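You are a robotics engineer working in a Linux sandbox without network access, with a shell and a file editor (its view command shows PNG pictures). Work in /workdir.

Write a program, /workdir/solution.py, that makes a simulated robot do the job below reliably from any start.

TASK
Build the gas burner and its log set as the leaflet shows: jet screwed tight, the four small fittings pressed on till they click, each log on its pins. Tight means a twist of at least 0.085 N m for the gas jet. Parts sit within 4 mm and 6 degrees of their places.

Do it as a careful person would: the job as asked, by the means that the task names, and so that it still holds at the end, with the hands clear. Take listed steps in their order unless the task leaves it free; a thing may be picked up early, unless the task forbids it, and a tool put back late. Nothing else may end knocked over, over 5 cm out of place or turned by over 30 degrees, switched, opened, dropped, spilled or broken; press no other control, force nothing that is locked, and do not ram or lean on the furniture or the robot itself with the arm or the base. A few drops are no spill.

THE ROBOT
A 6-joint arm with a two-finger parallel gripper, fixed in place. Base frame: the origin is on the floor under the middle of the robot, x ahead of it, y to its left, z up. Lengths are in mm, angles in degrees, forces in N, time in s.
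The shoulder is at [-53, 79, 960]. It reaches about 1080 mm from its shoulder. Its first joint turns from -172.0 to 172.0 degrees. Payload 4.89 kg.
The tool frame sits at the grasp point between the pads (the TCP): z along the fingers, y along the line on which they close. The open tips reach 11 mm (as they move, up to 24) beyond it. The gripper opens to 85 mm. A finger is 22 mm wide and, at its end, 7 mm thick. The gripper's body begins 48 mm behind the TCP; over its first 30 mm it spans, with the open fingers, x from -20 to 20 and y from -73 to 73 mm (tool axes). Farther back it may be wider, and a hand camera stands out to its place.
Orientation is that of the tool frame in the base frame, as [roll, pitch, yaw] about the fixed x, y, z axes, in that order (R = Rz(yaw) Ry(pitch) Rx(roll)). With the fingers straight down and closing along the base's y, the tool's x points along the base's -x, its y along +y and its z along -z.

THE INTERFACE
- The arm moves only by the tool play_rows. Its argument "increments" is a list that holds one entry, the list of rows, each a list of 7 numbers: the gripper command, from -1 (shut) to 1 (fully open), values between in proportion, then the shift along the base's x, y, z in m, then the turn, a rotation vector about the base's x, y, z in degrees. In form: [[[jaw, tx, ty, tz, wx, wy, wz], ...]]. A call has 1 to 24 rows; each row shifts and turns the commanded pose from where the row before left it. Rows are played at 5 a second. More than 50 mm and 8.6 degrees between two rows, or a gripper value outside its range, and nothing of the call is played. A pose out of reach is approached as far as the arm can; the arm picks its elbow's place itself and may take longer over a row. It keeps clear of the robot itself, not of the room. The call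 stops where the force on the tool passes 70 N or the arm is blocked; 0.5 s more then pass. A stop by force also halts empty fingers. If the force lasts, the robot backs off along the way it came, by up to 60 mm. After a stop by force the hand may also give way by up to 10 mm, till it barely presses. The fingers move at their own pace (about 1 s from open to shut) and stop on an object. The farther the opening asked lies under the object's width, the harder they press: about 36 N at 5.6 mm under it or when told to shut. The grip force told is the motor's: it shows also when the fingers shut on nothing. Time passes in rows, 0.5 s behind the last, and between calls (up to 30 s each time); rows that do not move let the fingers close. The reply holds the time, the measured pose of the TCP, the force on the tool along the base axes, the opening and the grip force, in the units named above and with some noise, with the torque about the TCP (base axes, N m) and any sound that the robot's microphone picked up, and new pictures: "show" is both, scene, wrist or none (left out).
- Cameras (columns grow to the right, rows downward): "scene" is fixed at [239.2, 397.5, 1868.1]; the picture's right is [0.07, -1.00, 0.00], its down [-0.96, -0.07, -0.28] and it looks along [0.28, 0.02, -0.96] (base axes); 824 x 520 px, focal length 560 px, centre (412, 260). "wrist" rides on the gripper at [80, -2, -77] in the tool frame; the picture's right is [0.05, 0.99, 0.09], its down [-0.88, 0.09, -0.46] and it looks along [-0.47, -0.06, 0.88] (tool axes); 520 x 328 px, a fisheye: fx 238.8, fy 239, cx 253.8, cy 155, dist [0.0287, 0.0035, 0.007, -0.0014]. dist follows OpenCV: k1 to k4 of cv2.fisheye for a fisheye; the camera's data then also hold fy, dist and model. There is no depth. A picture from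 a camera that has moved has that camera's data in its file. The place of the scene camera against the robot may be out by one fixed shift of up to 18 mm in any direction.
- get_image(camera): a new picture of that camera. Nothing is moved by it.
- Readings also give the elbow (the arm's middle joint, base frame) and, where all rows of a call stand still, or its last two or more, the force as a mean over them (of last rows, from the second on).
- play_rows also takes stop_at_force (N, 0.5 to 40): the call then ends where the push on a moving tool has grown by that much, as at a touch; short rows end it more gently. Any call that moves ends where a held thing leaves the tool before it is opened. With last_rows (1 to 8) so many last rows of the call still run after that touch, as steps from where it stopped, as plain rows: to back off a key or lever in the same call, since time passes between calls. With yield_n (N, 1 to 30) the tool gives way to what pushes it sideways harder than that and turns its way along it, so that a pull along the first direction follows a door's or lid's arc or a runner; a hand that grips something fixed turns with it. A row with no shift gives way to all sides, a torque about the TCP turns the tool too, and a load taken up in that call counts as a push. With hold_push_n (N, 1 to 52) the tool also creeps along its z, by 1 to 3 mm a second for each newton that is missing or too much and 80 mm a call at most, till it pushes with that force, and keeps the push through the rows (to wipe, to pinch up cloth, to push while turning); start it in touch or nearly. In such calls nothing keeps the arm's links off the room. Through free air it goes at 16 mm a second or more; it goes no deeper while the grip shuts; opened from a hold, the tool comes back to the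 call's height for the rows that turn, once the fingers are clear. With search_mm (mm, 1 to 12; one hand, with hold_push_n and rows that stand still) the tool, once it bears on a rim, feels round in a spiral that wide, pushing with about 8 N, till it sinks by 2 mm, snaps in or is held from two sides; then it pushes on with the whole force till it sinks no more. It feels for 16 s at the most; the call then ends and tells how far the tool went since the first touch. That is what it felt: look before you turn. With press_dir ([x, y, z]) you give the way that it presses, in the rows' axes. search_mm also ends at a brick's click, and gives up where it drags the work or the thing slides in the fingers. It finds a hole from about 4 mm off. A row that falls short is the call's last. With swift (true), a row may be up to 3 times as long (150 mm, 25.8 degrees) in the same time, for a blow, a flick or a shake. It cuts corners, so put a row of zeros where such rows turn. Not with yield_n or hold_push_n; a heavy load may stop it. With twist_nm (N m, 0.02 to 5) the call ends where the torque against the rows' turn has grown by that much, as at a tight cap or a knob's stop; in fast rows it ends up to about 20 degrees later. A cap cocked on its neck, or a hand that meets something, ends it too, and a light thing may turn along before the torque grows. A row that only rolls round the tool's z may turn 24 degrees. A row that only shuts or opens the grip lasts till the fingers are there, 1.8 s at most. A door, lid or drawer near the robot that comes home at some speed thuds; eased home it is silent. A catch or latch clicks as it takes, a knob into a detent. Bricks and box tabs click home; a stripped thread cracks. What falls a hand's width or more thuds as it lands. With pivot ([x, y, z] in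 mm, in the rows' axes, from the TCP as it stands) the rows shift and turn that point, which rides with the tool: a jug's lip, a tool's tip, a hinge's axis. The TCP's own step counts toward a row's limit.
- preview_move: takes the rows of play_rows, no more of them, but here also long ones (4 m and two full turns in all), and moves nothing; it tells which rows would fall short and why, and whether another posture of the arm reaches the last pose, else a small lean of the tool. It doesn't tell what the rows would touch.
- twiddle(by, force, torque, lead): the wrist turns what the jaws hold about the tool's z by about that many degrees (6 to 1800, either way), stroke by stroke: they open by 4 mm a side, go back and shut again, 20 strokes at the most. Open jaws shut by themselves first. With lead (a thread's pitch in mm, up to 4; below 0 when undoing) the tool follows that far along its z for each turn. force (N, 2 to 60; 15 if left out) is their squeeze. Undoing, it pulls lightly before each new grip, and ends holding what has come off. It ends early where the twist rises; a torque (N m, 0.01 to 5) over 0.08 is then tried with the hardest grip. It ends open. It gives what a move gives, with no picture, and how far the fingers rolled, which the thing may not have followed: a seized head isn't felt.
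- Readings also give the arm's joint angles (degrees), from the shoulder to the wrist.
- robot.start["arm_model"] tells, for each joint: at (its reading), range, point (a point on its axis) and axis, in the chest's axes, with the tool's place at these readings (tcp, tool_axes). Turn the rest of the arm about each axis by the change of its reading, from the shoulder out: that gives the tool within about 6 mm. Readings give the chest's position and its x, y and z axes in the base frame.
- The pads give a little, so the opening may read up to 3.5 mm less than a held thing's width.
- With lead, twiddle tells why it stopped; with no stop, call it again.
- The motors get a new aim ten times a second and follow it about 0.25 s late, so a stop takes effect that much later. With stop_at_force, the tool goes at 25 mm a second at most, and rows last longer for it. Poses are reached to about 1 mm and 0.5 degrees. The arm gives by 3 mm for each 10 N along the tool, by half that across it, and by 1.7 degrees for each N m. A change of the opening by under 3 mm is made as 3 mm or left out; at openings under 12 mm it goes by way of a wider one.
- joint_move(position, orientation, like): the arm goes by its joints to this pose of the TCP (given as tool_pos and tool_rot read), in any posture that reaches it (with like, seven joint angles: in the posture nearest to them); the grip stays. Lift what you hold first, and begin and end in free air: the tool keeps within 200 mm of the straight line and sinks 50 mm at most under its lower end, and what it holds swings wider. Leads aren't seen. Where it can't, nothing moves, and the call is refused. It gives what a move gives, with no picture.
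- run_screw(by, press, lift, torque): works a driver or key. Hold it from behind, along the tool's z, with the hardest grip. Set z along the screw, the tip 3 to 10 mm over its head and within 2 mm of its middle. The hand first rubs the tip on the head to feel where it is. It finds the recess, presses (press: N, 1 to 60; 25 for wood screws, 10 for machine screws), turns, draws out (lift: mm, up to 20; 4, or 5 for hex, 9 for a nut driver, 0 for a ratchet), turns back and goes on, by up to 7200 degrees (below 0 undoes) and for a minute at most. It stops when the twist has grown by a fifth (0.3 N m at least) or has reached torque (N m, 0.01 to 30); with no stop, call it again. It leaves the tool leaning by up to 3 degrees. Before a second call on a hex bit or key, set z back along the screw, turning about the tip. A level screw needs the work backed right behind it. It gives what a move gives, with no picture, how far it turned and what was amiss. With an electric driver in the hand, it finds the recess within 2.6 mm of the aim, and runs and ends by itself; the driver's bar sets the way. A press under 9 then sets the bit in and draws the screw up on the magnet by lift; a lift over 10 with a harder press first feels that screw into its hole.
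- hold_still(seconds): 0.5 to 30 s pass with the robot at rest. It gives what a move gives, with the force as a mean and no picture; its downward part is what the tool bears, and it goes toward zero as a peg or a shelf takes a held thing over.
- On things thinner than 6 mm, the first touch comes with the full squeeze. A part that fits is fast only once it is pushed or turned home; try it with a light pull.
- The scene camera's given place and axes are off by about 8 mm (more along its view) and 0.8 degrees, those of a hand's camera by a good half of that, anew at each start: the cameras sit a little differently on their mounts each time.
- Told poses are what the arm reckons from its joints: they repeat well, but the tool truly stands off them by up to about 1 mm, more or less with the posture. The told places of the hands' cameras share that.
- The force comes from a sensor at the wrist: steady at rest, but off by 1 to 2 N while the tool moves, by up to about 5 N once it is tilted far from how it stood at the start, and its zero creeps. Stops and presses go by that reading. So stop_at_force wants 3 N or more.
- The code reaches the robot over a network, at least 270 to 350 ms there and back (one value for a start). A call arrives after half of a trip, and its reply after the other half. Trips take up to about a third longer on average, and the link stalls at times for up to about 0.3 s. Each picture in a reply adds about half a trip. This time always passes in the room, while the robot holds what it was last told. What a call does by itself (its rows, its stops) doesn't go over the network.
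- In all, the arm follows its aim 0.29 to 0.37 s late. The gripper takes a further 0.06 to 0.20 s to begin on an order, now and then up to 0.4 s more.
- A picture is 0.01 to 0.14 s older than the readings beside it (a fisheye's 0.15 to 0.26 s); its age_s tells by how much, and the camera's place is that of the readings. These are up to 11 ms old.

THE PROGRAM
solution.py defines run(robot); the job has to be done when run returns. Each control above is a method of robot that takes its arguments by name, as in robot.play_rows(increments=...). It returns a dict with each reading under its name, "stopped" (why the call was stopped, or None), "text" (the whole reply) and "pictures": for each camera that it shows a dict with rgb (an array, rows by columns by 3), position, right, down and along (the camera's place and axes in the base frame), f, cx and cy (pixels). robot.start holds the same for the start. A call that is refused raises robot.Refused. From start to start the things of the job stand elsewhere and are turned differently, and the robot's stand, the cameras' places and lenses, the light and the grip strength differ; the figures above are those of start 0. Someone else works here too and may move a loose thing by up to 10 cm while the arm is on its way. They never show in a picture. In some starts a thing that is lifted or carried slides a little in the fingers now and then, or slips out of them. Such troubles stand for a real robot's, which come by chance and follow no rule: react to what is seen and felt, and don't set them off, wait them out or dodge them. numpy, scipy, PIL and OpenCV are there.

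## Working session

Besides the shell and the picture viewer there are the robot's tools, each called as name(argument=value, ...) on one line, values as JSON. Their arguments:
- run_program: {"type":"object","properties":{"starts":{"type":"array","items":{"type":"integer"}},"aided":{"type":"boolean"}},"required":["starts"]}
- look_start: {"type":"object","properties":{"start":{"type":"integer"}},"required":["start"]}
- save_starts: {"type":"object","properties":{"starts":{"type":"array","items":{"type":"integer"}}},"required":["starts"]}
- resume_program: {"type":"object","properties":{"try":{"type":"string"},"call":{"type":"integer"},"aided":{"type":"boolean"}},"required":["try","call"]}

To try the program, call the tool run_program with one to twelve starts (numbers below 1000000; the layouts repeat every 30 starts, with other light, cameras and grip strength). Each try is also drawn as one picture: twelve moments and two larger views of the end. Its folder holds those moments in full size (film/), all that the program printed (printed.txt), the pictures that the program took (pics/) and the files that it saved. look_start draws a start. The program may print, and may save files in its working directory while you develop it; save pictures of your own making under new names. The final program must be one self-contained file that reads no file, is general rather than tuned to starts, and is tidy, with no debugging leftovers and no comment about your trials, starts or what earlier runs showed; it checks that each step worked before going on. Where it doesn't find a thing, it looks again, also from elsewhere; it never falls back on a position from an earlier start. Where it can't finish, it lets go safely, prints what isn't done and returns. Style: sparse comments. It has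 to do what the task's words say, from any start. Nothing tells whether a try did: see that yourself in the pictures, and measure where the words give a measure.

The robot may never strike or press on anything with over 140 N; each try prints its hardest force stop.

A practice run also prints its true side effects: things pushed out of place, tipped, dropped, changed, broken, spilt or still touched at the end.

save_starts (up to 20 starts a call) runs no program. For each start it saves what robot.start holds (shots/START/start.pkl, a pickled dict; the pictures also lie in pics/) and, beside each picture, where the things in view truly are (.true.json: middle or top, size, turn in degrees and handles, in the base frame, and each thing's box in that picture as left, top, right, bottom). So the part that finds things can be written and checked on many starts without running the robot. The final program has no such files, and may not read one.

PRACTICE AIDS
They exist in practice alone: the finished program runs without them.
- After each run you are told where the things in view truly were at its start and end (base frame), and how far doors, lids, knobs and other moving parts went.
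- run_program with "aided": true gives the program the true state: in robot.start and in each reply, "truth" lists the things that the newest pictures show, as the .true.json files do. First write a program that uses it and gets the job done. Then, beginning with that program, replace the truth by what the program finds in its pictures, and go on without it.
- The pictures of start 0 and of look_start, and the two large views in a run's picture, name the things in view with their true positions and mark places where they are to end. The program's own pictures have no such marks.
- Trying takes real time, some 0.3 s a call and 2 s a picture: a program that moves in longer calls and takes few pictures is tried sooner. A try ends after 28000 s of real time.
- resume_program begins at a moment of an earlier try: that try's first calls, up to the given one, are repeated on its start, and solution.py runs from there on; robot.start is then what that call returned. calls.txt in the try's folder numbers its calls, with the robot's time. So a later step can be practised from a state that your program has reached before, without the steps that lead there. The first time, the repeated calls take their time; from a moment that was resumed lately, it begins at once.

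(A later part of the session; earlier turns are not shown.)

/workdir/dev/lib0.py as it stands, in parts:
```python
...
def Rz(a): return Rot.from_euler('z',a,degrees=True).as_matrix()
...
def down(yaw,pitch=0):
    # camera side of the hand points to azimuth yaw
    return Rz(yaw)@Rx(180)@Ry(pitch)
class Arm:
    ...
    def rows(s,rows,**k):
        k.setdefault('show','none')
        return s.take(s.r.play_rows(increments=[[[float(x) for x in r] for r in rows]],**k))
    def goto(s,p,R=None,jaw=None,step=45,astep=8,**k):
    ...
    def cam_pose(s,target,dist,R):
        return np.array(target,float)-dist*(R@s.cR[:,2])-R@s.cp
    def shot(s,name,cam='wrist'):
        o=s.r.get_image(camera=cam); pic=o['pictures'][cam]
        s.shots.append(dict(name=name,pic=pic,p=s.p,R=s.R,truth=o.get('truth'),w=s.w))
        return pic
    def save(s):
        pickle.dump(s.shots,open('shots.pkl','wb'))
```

run_program(starts=[5], aided=true)

```text
start 5: the program ran to its end; ended at 45 s after 38 calls; force stops 0; side effects: none; picture: runs/004_start5/film.png
truly, at the start (base frame, mm): burner bar middle [681.0, 19.0, 759.0], turned 146.0 degrees; grate bar middle [328.0, -330.0, 785.0], turned -114.0 degrees; grate bar middle [300.0, -400.0, 785.0], turned -124.0 degrees; oak log middle [783.0, 66.0, 771.0], turned -51.0 degrees; ash log middle [762.0, 196.0, 771.0], turned -38.0 degrees; birch log middle [357.0, -261.0, 758.0], turned -47.0 degrees; charred log middle [292.0, -538.0, 758.0], turned -74.0 degrees; birch log middle [457.0, -414.0, 758.0], turned 73.0 degrees; gas jet middle [183.0, -446.0, 756.0], turned 139.0 degrees; pilot hood middle [575.0, -569.0, 755.0], turned -44.0 degrees; spark electrode middle [446.0, -82.0, 755.0], turned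 -58.0 degrees; flame sensor middle [373.0, -476.0, 753.0], turned -141.0 degrees; igniter button middle [603.0, -410.0, 757.0], turned 127.0 degrees; burner pan middle [576.0, -167.0, 771.0], turned -126.0 degrees; leaflet middle [913.0, -320.0, 879.0], turned -131.0 degrees; wooden rest middle [708.0, 32.0, 750.0], turned -139.0 degrees
truly, at the end (base frame, mm): burner bar middle [681.0, 19.0, 759.0], turned 146.0 degrees; grate bar middle [328.0, -330.0, 785.0], turned -114.0 degrees; grate bar middle [300.0, -400.0, 785.0], turned -124.0 degrees; oak log middle [783.0, 66.0, 771.0], turned -51.0 degrees; ash log middle [762.0, 196.0, 771.0], turned -38.0 degrees; birch log middle [357.0, -261.0, 758.0], turned -47.0 degrees; charred log middle [292.0, -538.0, 758.0], turned -74.0 degrees; birch log middle [457.0, -414.0, 758.0], turned 73.0 degrees; gas jet middle [183.0, -446.0, 756.0], turned 139.0 degrees; pilot hood middle [575.0, -569.0, 755.0], turned -44.0 degrees; flame sensor middle [373.0, -476.0, 753.0], turned -141.0 degrees; igniter button middle [603.0, -410.0, 757.0], turned 127.0 degrees; leaflet middle [913.0, -320.0, 879.0], turned -131.0 degrees; burner pan middle [576.0, -167.0, 771.0], turned -126.0 degrees; wooden rest middle [708.0, 32.0, 750.0], turned -139.0 degrees
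3.0], 'size': [17.0, 17.0, 44.0], 'yaw': -141.0, 'tilt': 101, 'foot_top_z': [741.0, 766.0]}, {'name': 'igniter button', 'centre': [603.0, -410.0, 757.0], 'size': [24.0, 24.0, 21.0], 'yaw': 127.0, 'tilt': 0, 'foot_top_z': [746.0, 767.0]}, {'name': 'burner pan', 'centre': [576.0, -167.0, 771.0], 'size': [310.0, 215.0, 50.0], 'yaw': -126.0, 'tilt': 0, 'foot_top_z': [746.0, 796.0]}, {'name': 'leaflet', 'centre': [913.0, -320.0, 879.0], 'size': [420.0, 193.0, 265.0], 'yaw': -131.0, 'tilt': 0, 'foot_top_z': [746.0, 1012.0]}, {'name': 'wooden rest', 'centre': [708.0, 32.0, 750.0], 'size': [50.0, 156.0, 8.0], 'yaw': -139.0, 'tilt': 0, 'foot_top_z': [746.0, 754.0]}]
(np.float64(0.9992954473661027), 90)
[ 753.35095813 -197.12333616 1022.85927651]
time_s: 2.4
tool_pos: [752.9, -196.8, 1022.4]
tool_rot: [-179.9, 35.0, 139.1]
ft_force: [0.3, 1.9, 0.5]
ft_torque: [-0.18, 0.03, -0.14]
width: 85.3
gripper_force: 0.1
joint angles: [-23.2, 21.6, 0.0, 97.4, 152.7, 100.1, 14.7]
elbow: [206.0, -55.0, 1355.0]
joints allow a turn about the tool's z of: [160.0, -190.0]
chest position: [-0.1, 0.1, 960.0]
chest axes: [[1.0, 0.0001, 0.0], [-0.0001, 1.0, 0.0], [0.0, 0.0, 1.0]]
[ 991.33966669 -196.44445389 1000.38555442] [ 990.8 -197.2 1000.2] [-16.5, 55.5, 0.0, 42.6, 130.3, 103.8, 20.4]
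[ 925.73376379 -271.91541191 1000.38555442] [ 925.8 -272.5 1000.1] [-23.3, 46.9, 0.0, 59.0, 139.7, 100.0, 14.5]
[ 860.12786089 -347.38636994 1000.38555442] [ 860.  -347.6 1000.8] [-30.6, 41.1, 0.0, 69.5, 145.2, 95.9, 8.6]
[ 794.521958   -422.85732796 1000.38555442] [ 794.3 -423.6 1000.9] [-38.8, 37.3, 0.0, 76.3, 148.7, 91.0, 1.6]
[ 963.92918833 -172.61688858  929.10503248] [ 963.9 -173.2  928.7] [-15.4, 53.5, 0.0, 57.3, 142.9, 104.5, 21.7]
[ 898.32328544 -248.0878466   929.10503248] [ 897.8 -248.2  929.9] [-22.4, 46.2, 0.0, 71.5, 151.4, 100.4, 15.2]
[ 832.71738254 -323.55880462  929.10503248] [ 832.6 -323.6  928.8] [-30.2, 41.2, 0.0, 80.9, 156.6, 95.8, 8.9]
[ 767.11147964 -399.02976264  929.10503248] [ 767.3 -399.4  928.8] [-38.6, 37.9, 0.0, 87.2, 159.9, 91.1, 2.0]
[ 934.80555508 -147.30010043  853.36947793] [ 934.8 -146.5  853.4] [-14.1, 54.1, 0.0, 68.1, 153.9, 105.0, 22.7]
[ 869.19965218 -222.77105845  853.36947793] [ 869.4 -223.3  853.9] [-21.4, 48.1, 0.0, 81.0, 162.7, 101.2, 16.2]
[ 803.59374928 -298.24201647  853.36947793] [ 802.7 -298.6  853.3] [-29.5, 43.7, 0.0, 90.5, 168.7, 96.7, 9.5]
[ 737.98784638 -373.7129745   853.36947793] [ 737.8 -373.6  854.3] [-38.4, 40.6, 0.0, 96.8, 172.5, 91.4, 2.1]
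```

```bash
cd /workdir; ls runs/004_start5 runs/004_start5/pics | head -60; cat runs/004_start5/calls.txt | head -5; cat > dev/view.py <<'E'
import pickle,cv2,numpy as np,sys
def mont(ims,cols,out,fx=1):
    ims=[cv2.resize(i,None,fx=fx,fy=fx,interpolation=cv2.INTER_CUBIC) for i in ims]
    while len(ims)%cols: ims.append(np.zeros_like(ims[0]))
    cv2.imwrite(out,np.vstack([np.hstack(ims[k:k+cols]) for k in range(0,len(ims),cols)]))
if __name__=='__main__':
    S=pickle.load(open(sys.argv[1]+'/shots.pkl','rb'))
    idx=eval(sys.argv[2]); cols=int(sys.argv[3]); fx=float(sys.argv[4])
    ims=[]
    for i in idx:
        im=S[i]['pic']['rgb'][:,:,::-1].copy()
        if len(sys.argv)>5: im=im[::-1,::-1].copy()
        cv2.putText(im,f"{i} {S[i]['name']}",(5,15),0,0.45,(0,0,255),1); ims.append(im)
    mont(ims,cols,'dev/v.png',fx)
E
python3 dev/view.py runs/004_start5 "[0,1,2,3,4,5]" 2 1.8
```

```text
runs/004_start5:
calls.txt
film
film.png
pics
printed.txt
shots.pkl
solution.py

runs/004_start5/pics:
000_scene.json
000_scene.png
000_wrist.json
000_wrist.png
002_wrist.json
002_wrist.png
006_wrist.json
006_wrist.png
009_wrist.json
009_wrist.png
013_wrist.json
013_wrist.png
016_wrist.json
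016_wrist.png
020_wrist.json
020_wrist.png
024_wrist.json
024_wrist.png
027_wrist.json
027_wrist.png
031_wrist.json
031_wrist.png
035_wrist.json
035_wrist.png
038_wrist.json
038_wrist.png
042_wrist.json
042_wrist.png
045_wrist.json
045_wrist.png
1 2.4 s play_rows
2 2.7 s get_image
3 5.0 s play_rows
4 6.1 s play_rows
5 6.4 s get_image
```

View /workdir/dev/v.png

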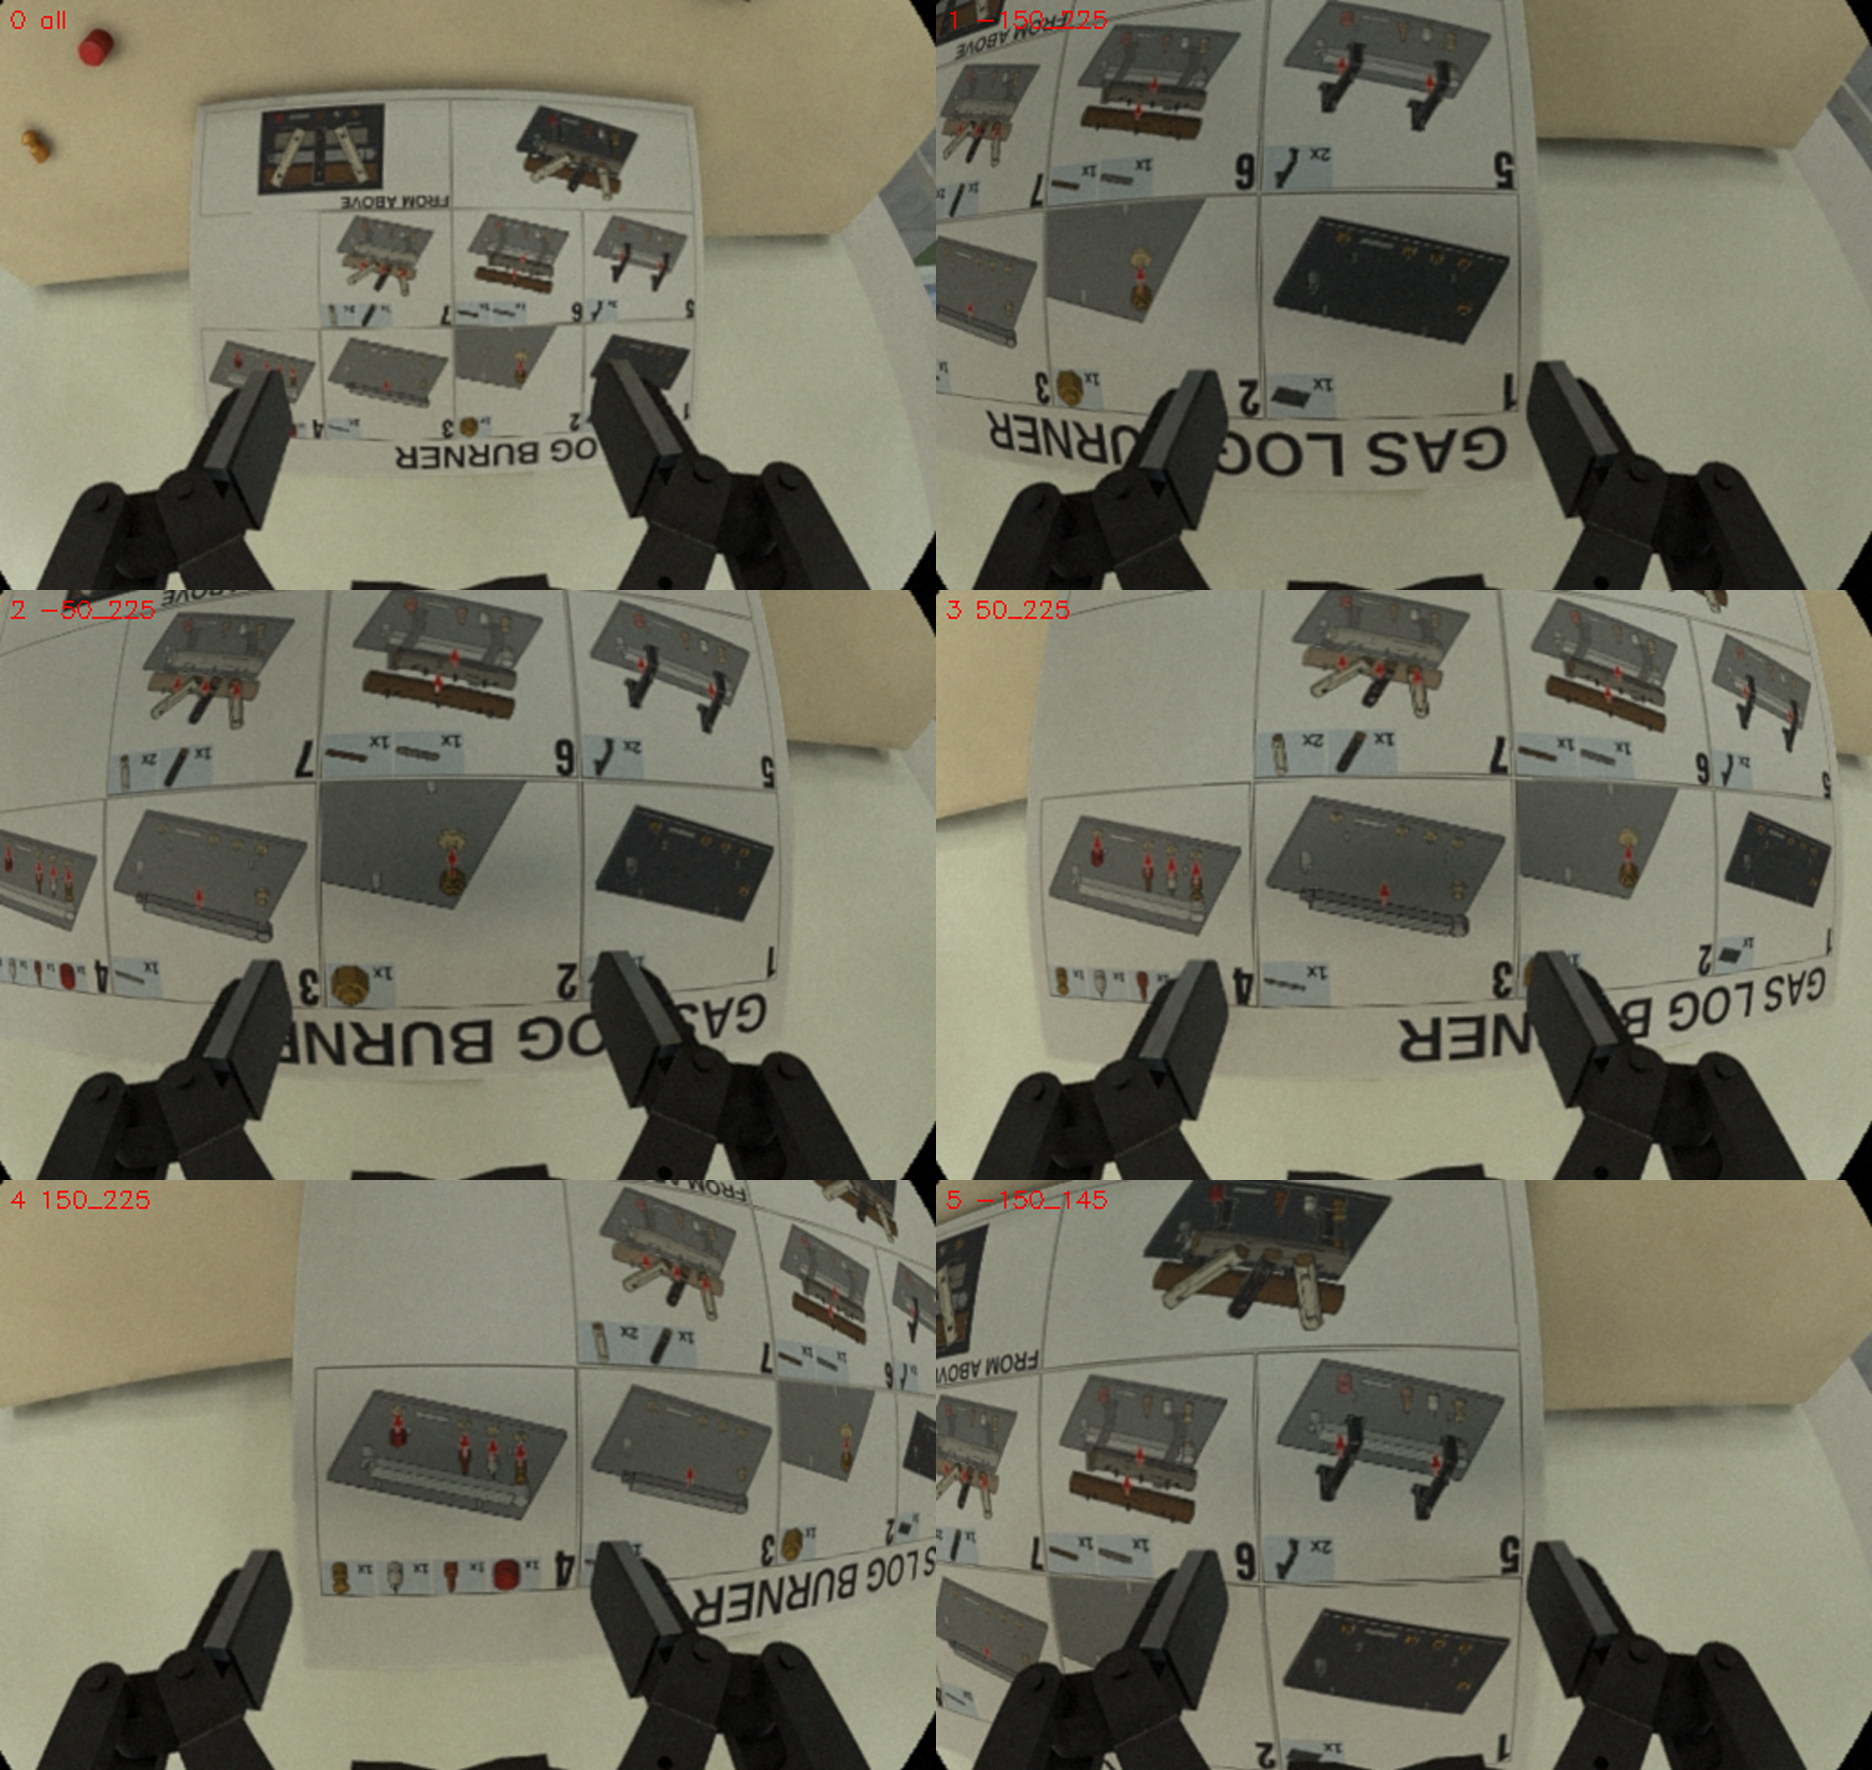

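```bash
cd /workdir; python3 - <<'E'
import pickle,cv2,numpy as np,sys
sys.path.insert(0,'dev')
from view import mont
S=pickle.load(open('runs/004_start5/shots.pkl','rb'))
ims=[]
for i in (4,5,6,7,9,10,11,12):
    im=S[i]['pic']['rgb'][:,:,::-1]
    im=im[70:240,150:370][::-1,::-1]
    im=np.clip(im.astype(float)*1.6,0,255).astype(np.uint8)
    ims.append(im)
mont(ims,3,'dev/v.png',3)
E
```

```text
(no output)
```

View /workdir/dev/v.png

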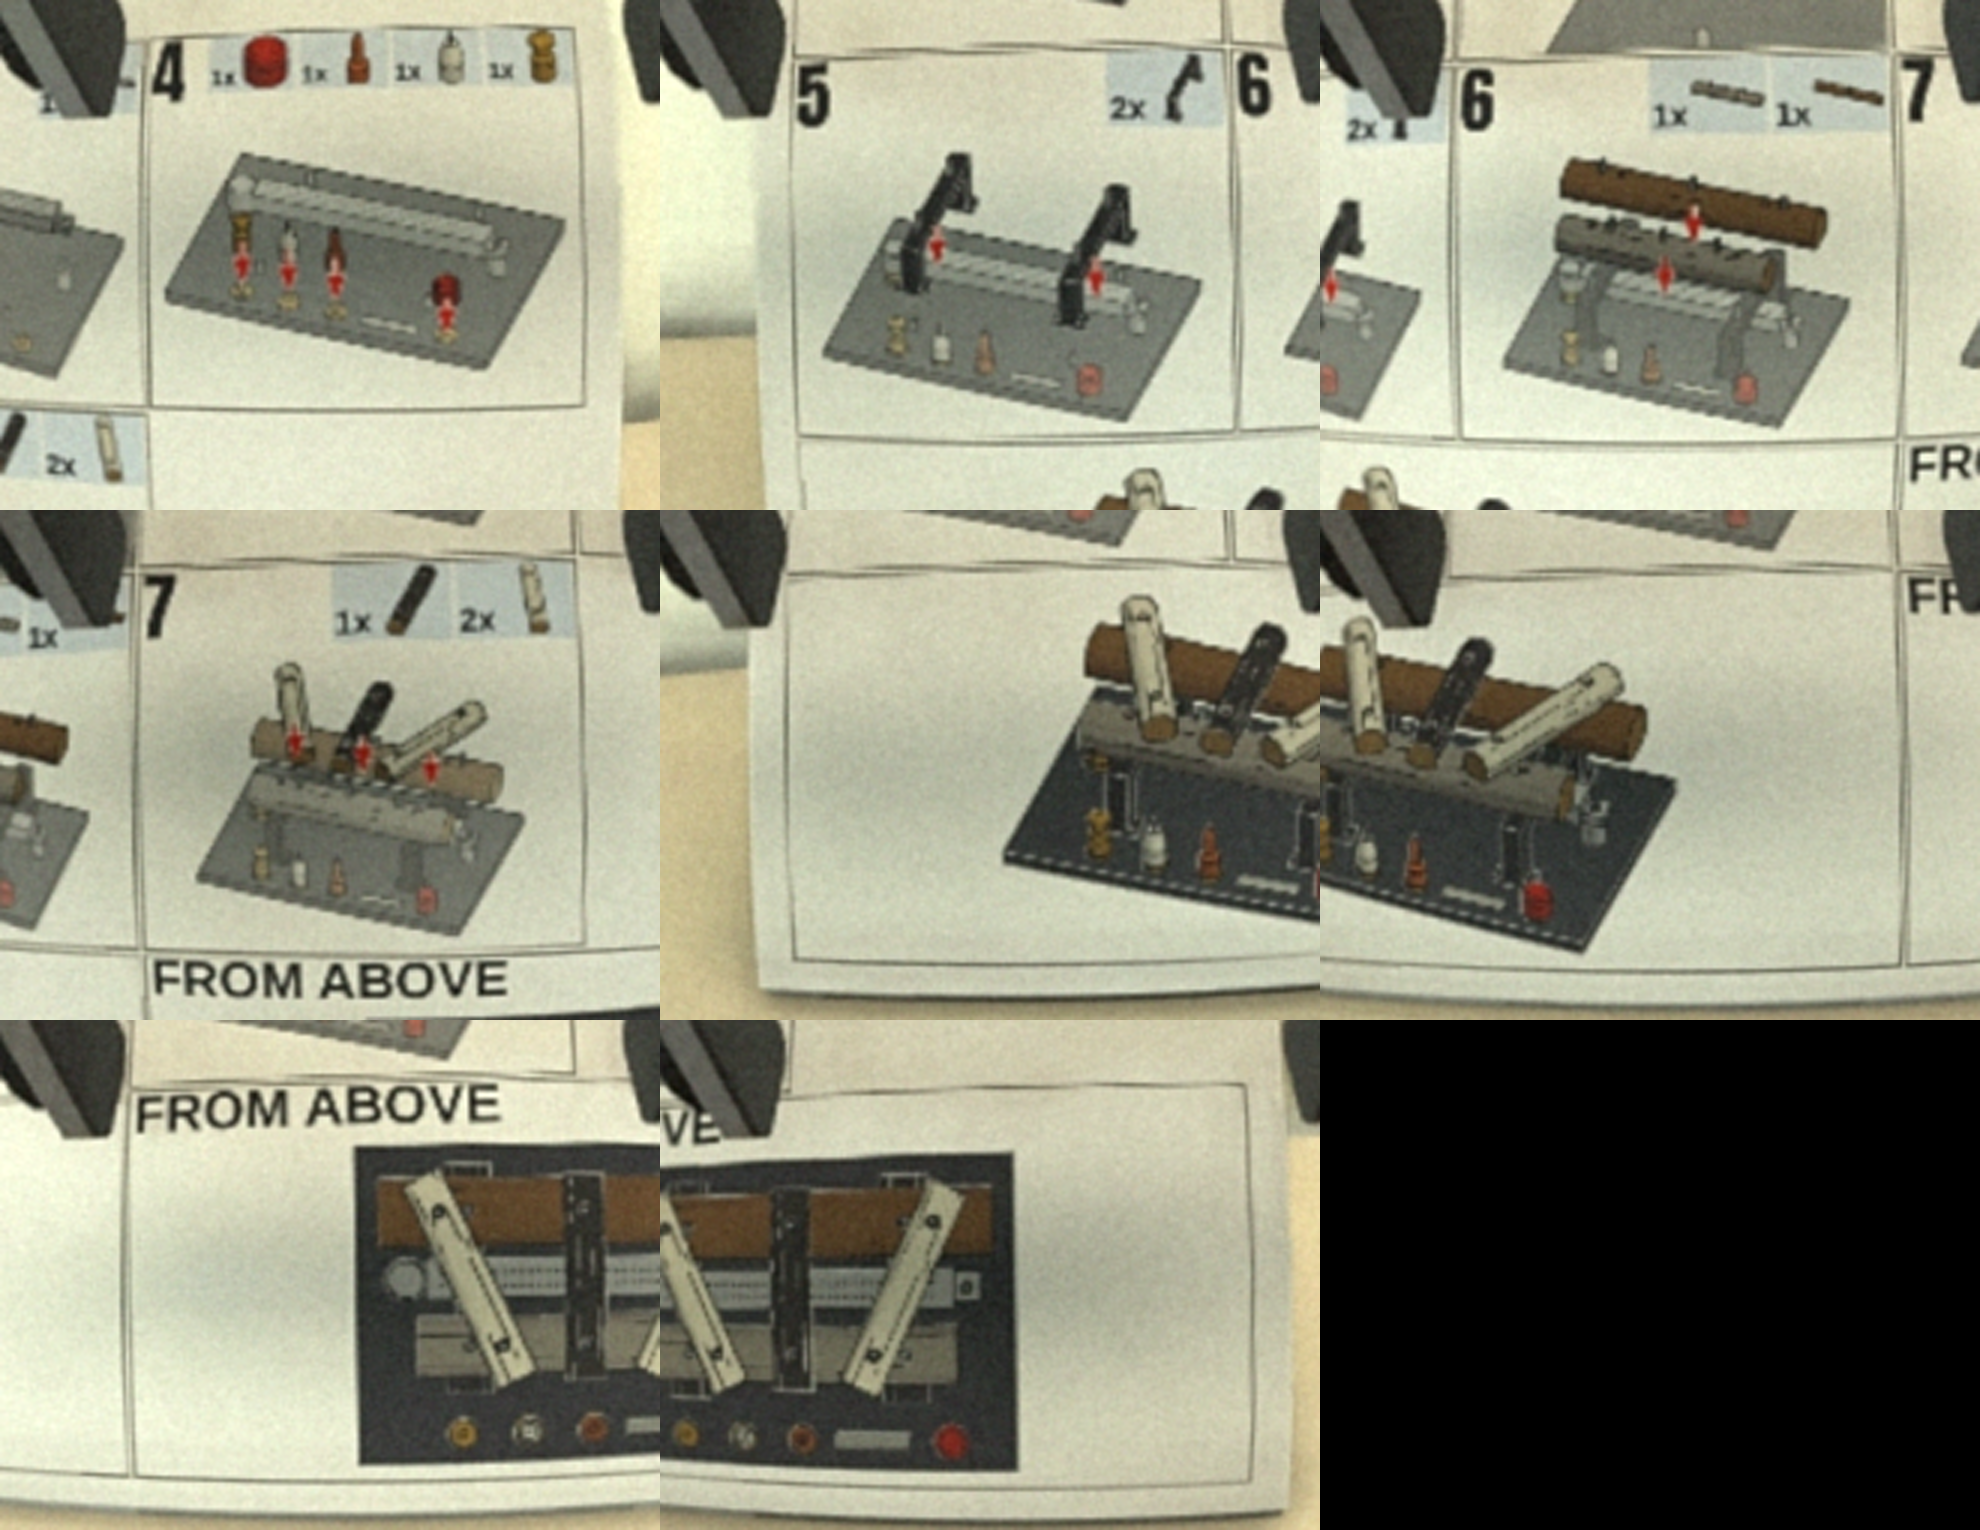

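```bash
cd /workdir; cat > dev/ex2.py <<'E'
def look(a,name,t,dist,az,el):
    # camera looks toward azimuth az, el degrees from vertical; camera side is -az (so the fingers point ahead)
    R=down(az,28+el) if el<0 else down(az+180,28-el)
    p=a.cam_pose(t,dist,R)
    hi=max(a.p[2],p[2],880)
    if np.linalg.norm(p[:2]-a.p[:2])>30 or Rot.from_matrix(R@a.R.T).magnitude()>0.3:
        a.goto([a.p[0],a.p[1],hi]); a.goto([p[0],p[1],hi],R)
    o=a.goto(p,R); a.rows([[1,0,0,0,0,0,0]])
    print(name,np.round(p),a.p,o['joint angles'])
    a.shot(name)
def run(robot):
    a=Arm(robot)
    T={}
    for t in robot.start['truth']: T.setdefault(t['name'],t)
    for n in ('gas jet','pilot hood','spark electrode','flame sensor','igniter button'):
        c=np.array(T[n]['centre'])
        look(a,n,c,150,40,0)
        look(a,n,c,160,0,45)
        look(a,n,c,160,85,45)
    for n in ('burner bar','grate bar','oak log','ash log','birch log','charred log'):
        c=np.array(T[n]['centre'])
        look(a,n,c,200,40,0)
        look(a,n,c,220,0,45)
        look(a,n,c,220,85,45)
    c=np.array(T['burner pan']['centre']); c[2]-=12; L=Rz(T['burner pan']['yaw'])
    az=T['burner pan']['yaw']+90
    look(a,'pan',c,260,az,0)
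    for u,v in ((-100,20),(100,20),(-60,-80),(80,-80),(0,70)):
        look(a,'pan',c+L@[u,v,0],165,az,0)
        look(a,'pan',c+L@[u,v,0],175,az,45)
    a.save()
E
cat dev/lib0.py dev/ex2.py > solution.py
```

```text
(no output)
```

run_program(starts=[0], aided=true)

```text
start 0: the program ran to its end; ended at 320 s after 220 calls; force stops 0; side effects: none; picture: runs/005_start0/film.png
truly, at the start (base frame, mm): burner bar middle [358.0, 583.0, 753.0], turned 38.0 degrees; grate bar middle [644.0, 172.0, 777.0], turned -55.0 degrees; grate bar middle [684.0, 84.0, 777.0], turned 147.0 degrees; oak log middle [347.0, 880.0, 763.0], turned 57.0 degrees; ash log middle [300.0, 670.0, 763.0], turned -119.0 degrees; birch log middle [758.0, 82.0, 750.0], turned -135.0 degrees; charred log middle [733.0, 479.0, 750.0], turned 140.0 degrees; birch log middle [863.0, 312.0, 750.0], turned -46.0 degrees; gas jet middle [510.0, 183.0, 748.0], turned 144.0 degrees; pilot hood middle [882.0, 36.0, 747.0], turned 69.0 degrees; spark electrode middle [790.0, 294.0, 747.0], turned -168.0 degrees; flame sensor middle [486.0, 270.0, 745.0], turned -173.0 degrees; igniter button middle [564.0, 219.0, 749.0], turned -146.0 degrees; wooden rest middle [341.0, 561.0, 742.0], turned -49.0 degrees; burner pan middle [541.0, 431.0, 763.0], turned -52.0 degrees
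truly, at the end (base frame, mm): burner bar middle [358.0, 583.0, 753.0], turned 38.0 degrees; grate bar middle [644.0, 172.0, 777.0], turned -55.0 degrees; grate bar middle [684.0, 84.0, 777.0], turned 147.0 degrees; oak log middle [347.0, 880.0, 763.0], turned 57.0 degrees; ash log middle [300.0, 670.0, 763.0], turned -119.0 degrees; birch log middle [758.0, 82.0, 750.0], turned -135.0 degrees; charred log middle [733.0, 479.0, 750.0], turned 140.0 degrees; birch log middle [863.0, 312.0, 750.0], turned -46.0 degrees; pilot hood middle [882.0, 36.0, 747.0], turned 69.0 degrees; spark electrode middle [716.0, 336.0, 746.0], turned -34.0 degrees; flame sensor middle [486.0, 270.0, 745.0], turned -173.0 degrees; burner pan middle [541.0, 431.0, 763.0], turned -52.0 degrees; wooden rest middle [341.0, 561.0, 742.0], turned -49.0 degrees; leaflet middle [828.0, 665.0, 871.0], turned -56.0 degrees
0.1, 50.0, 0.0, 58.9, 81.3, 85.1, 9.0]
burner bar [302. 598. 857.] [302.3 597.8 856.4] [61.6, 29.9, 0.0, 100.7, 138.5, 105.0, 60.5]
burner bar [338. 529. 857.] [338.6 528.6 856.8] [44.7, 21.4, 0.0, 116.4, 150.8, 79.2, -39.0]
grate bar [661. 204. 870.] [660.7 204.5 869.8] [11.6, 41.0, 0.0, 72.4, 88.3, 103.0, -25.4]
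grate bar [588. 187. 881.] [587.5 187.6 879.9] [6.6, 15.4, 0.0, 121.9, 154.3, 91.9, 6.5]
grate bar [624. 118. 881.] [624.3 117.4 880.1] [-9.0, 19.3, 0.0, 109.7, 127.5, 73.1, -94.5]
oak log [364. 912. 856.] [415.9 748.5 879.1] [54.0, 75.4, 0.0, 3.8, 60.8, 85.6, 3.9]
oak log [291. 895. 867.] [290.5 894.6 866.7] [71.5, 73.1, 0.0, 16.3, 95.2, 106.3, 70.6]
oak log [327. 826. 867.] [327.  825.5 867. ] [61.3, 51.2, 0.0, 62.1, 129.0, 83.2, -22.7]
ash log [317. 702. 856.] [317.2 702.3 856. ] [57.0, 58.7, 0.0, 40.9, 72.5, 82.3, 14.9]
ash log [244. 685. 867.] [244.4 684.7 866. ] [69.5, 36.7, 0.0, 86.4, 129.0, 105.9, 68.7]
ash log [280. 616. 867.] [279.4 615.  866.7] [55.3, 26.2, 0.0, 107.2, 148.2, 81.4, -28.6]
birch log [775. 114. 843.] [775.1 113.3 842.5] [3.9, 54.5, 0.0, 52.1, 83.2, 106.3, -32.8]
birch log [702.  97. 854.] [702.4  96.7 854. ] [-3.7, 27.4, 0.0, 108.7, 153.3, 89.1, -3.7]
birch log [738.  28. 854.] [738.7  27.4 853.9] [-15.2, 34.1, 0.0, 90.2, 120.8, 73.1, -100.7]
charred log [750. 511. 843.] [746.5 436.8 878.6] [24.7, 74.5, 0.0, 5.9, 60.1, 95.7, -21.6]
charred log [677. 494. 854.] [678.1 493.9 853.4] [31.6, 43.8, 0.0, 78.0, 136.6, 98.9, 30.6]
charred log [713. 425. 854.] [713.6 424.6 853.9] [18.2, 42.8, 0.0, 77.7, 127.3, 74.4, -65.8]
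pan [557. 465. 904.] [557.4 465.4 903.7] [32.7, 47.3, 0.0, 55.1, 74.4, 92.5, -4.6]
pan [515. 552. 809.] [515.1 551.1 809.7] [39.4, 56.5, 0.0, 52.0, 80.6, 89.2, 1.1]
pan [469. 517. 823.] [468.6 516.9 822.3] [40.2, 31.8, 0.0, 107.4, 155.9, 90.5, 2.0]
pan [638. 394. 809.] [638.4 394.1 808.4] [25.3, 54.7, 0.0, 55.8, 83.0, 95.9, -11.4]
pan [592. 359. 823.] [592.2 359.2 822.8] [20.0, 29.7, 0.0, 111.0, 157.0, 84.9, -17.0]
pan [460. 459. 809.] [460.2 458.2 809. ] [36.4, 42.4, 0.0, 79.1, 93.2, 90.7, -1.7]
pan [414. 424. 823.] [414.4 424.  823.7] [35.7, 21.6, 0.0, 125.5, 163.9, 89.3, -2.2]
pan [547. 349. 809.] [547.1 348.7 808.8] [25.2, 41.5, 0.0, 81.0, 94.8, 96.1, -11.2]
pan [501. 313. 823.] [500.6 313.6 822.8] [18.3, 20.2, 0.0, 127.8, 164.0, 84.1, -18.8]
pan [616. 504. 809.] [616.7 503.4 809.8] [32.6, 64.1, 0.0, 37.1, 72.9, 92.4, -5.0]
pan [570. 469. 823.] [570.5 468.8 823. ] [30.6, 34.7, 0.0, 101.8, 153.4, 87.6, -6.9]
```

```bash
cd /workdir; cat > dev/crop.py <<'E'
import pickle,cv2,numpy as np,sys
sys.path.insert(0,'dev')
from view import mont
S=pickle.load(open(sys.argv[1]+'/shots.pkl','rb'))
idx=eval(sys.argv[2]); cols=int(sys.argv[3]); fx=float(sys.argv[4]); hw,hh=eval(sys.argv[5])
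ims=[]
for i in idx:
    p=S[i]['pic']; im=p['rgb'][:,:,::-1]; cx,cy=int(p['cx']),int(p['cy'])
    im=cv2.resize(im[max(0,cy-hh):max(0,cy-hh)+2*hh,cx-hw:cx+hw],None,fx=fx,fy=fx,interpolation=cv2.INTER_CUBIC)
    cv2.putText(im,f"{i} {S[i]['name']}",(5,15),0,0.5,(0,0,255),1); ims.append(im)
mont(ims,cols,'dev/v.png',1)
E
python3 dev/crop.py runs/005_start0 "range(15)" 6 4 "(40,40)"
```

```text
(no output)
```

View /workdir/dev/v.png

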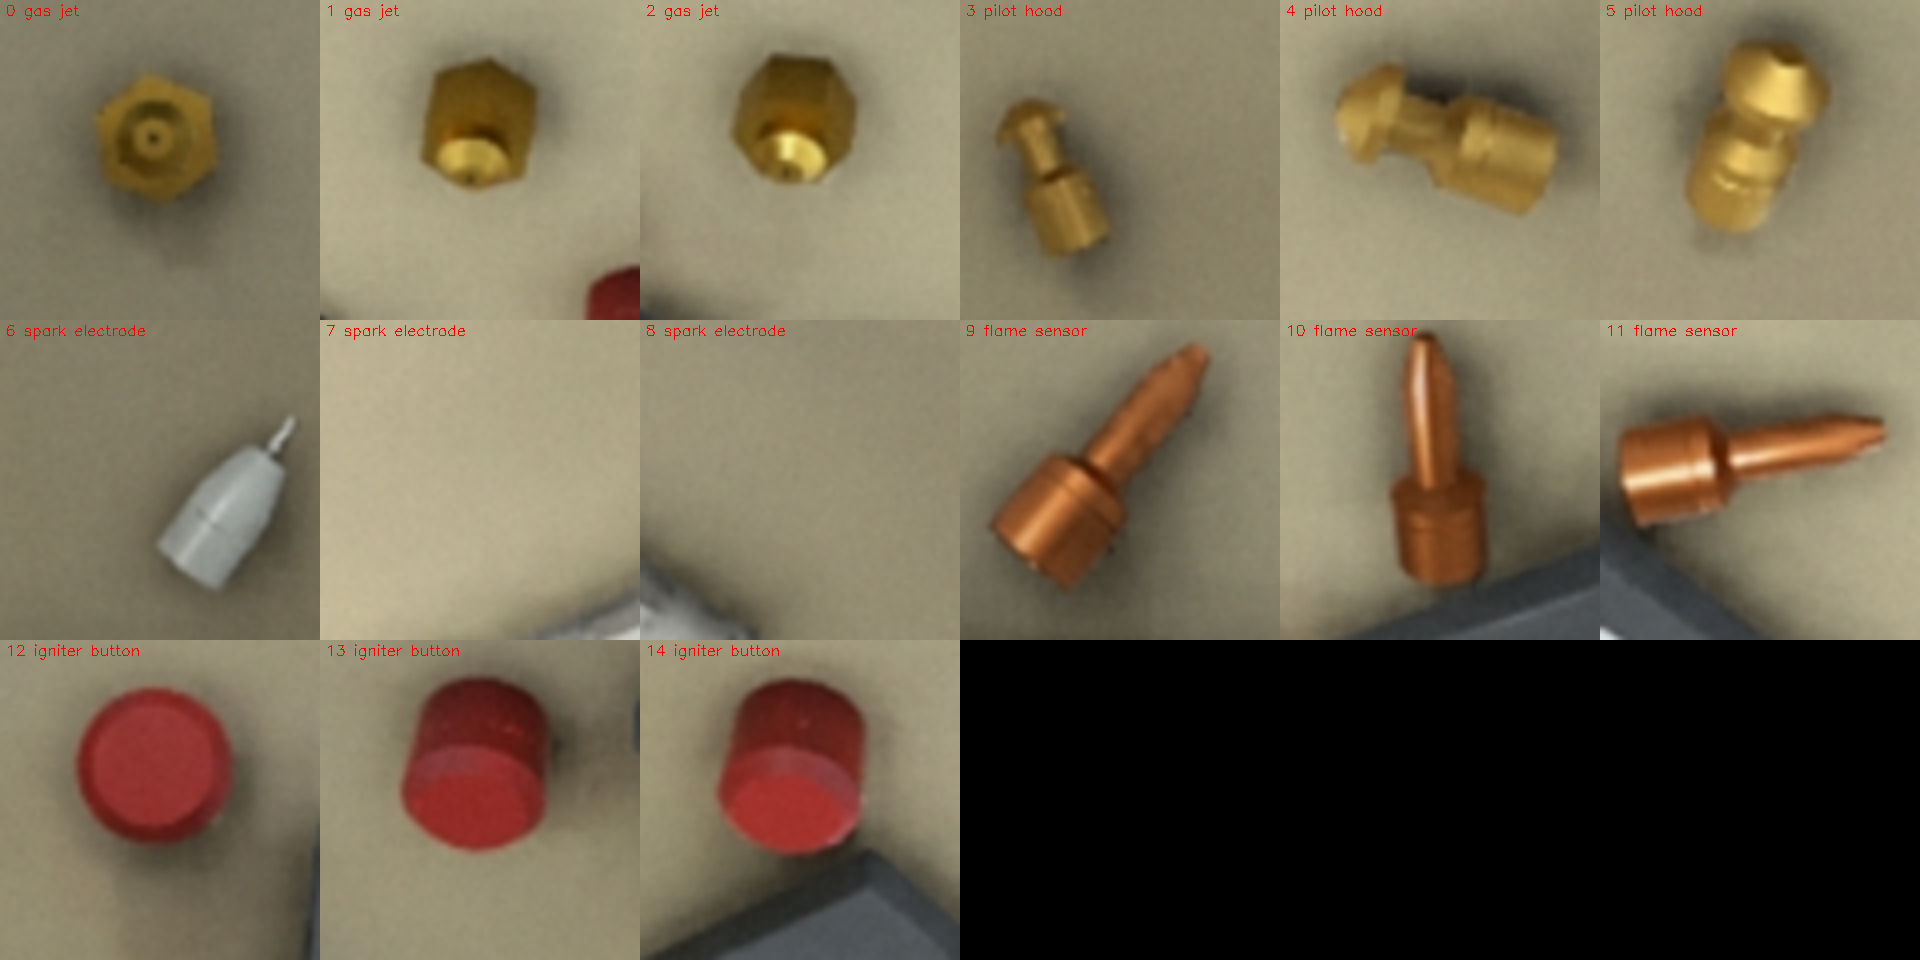

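```bash
cd /workdir; python3 dev/crop.py runs/005_start0 "range(15,33)" 3 1.7 "(190,100)"; cp dev/v.png dev/v1.png;  python3 dev/crop.py runs/005_start0 "range(33,44)" 3 1.6 "(200,130)"
```

```text
(no output)
```

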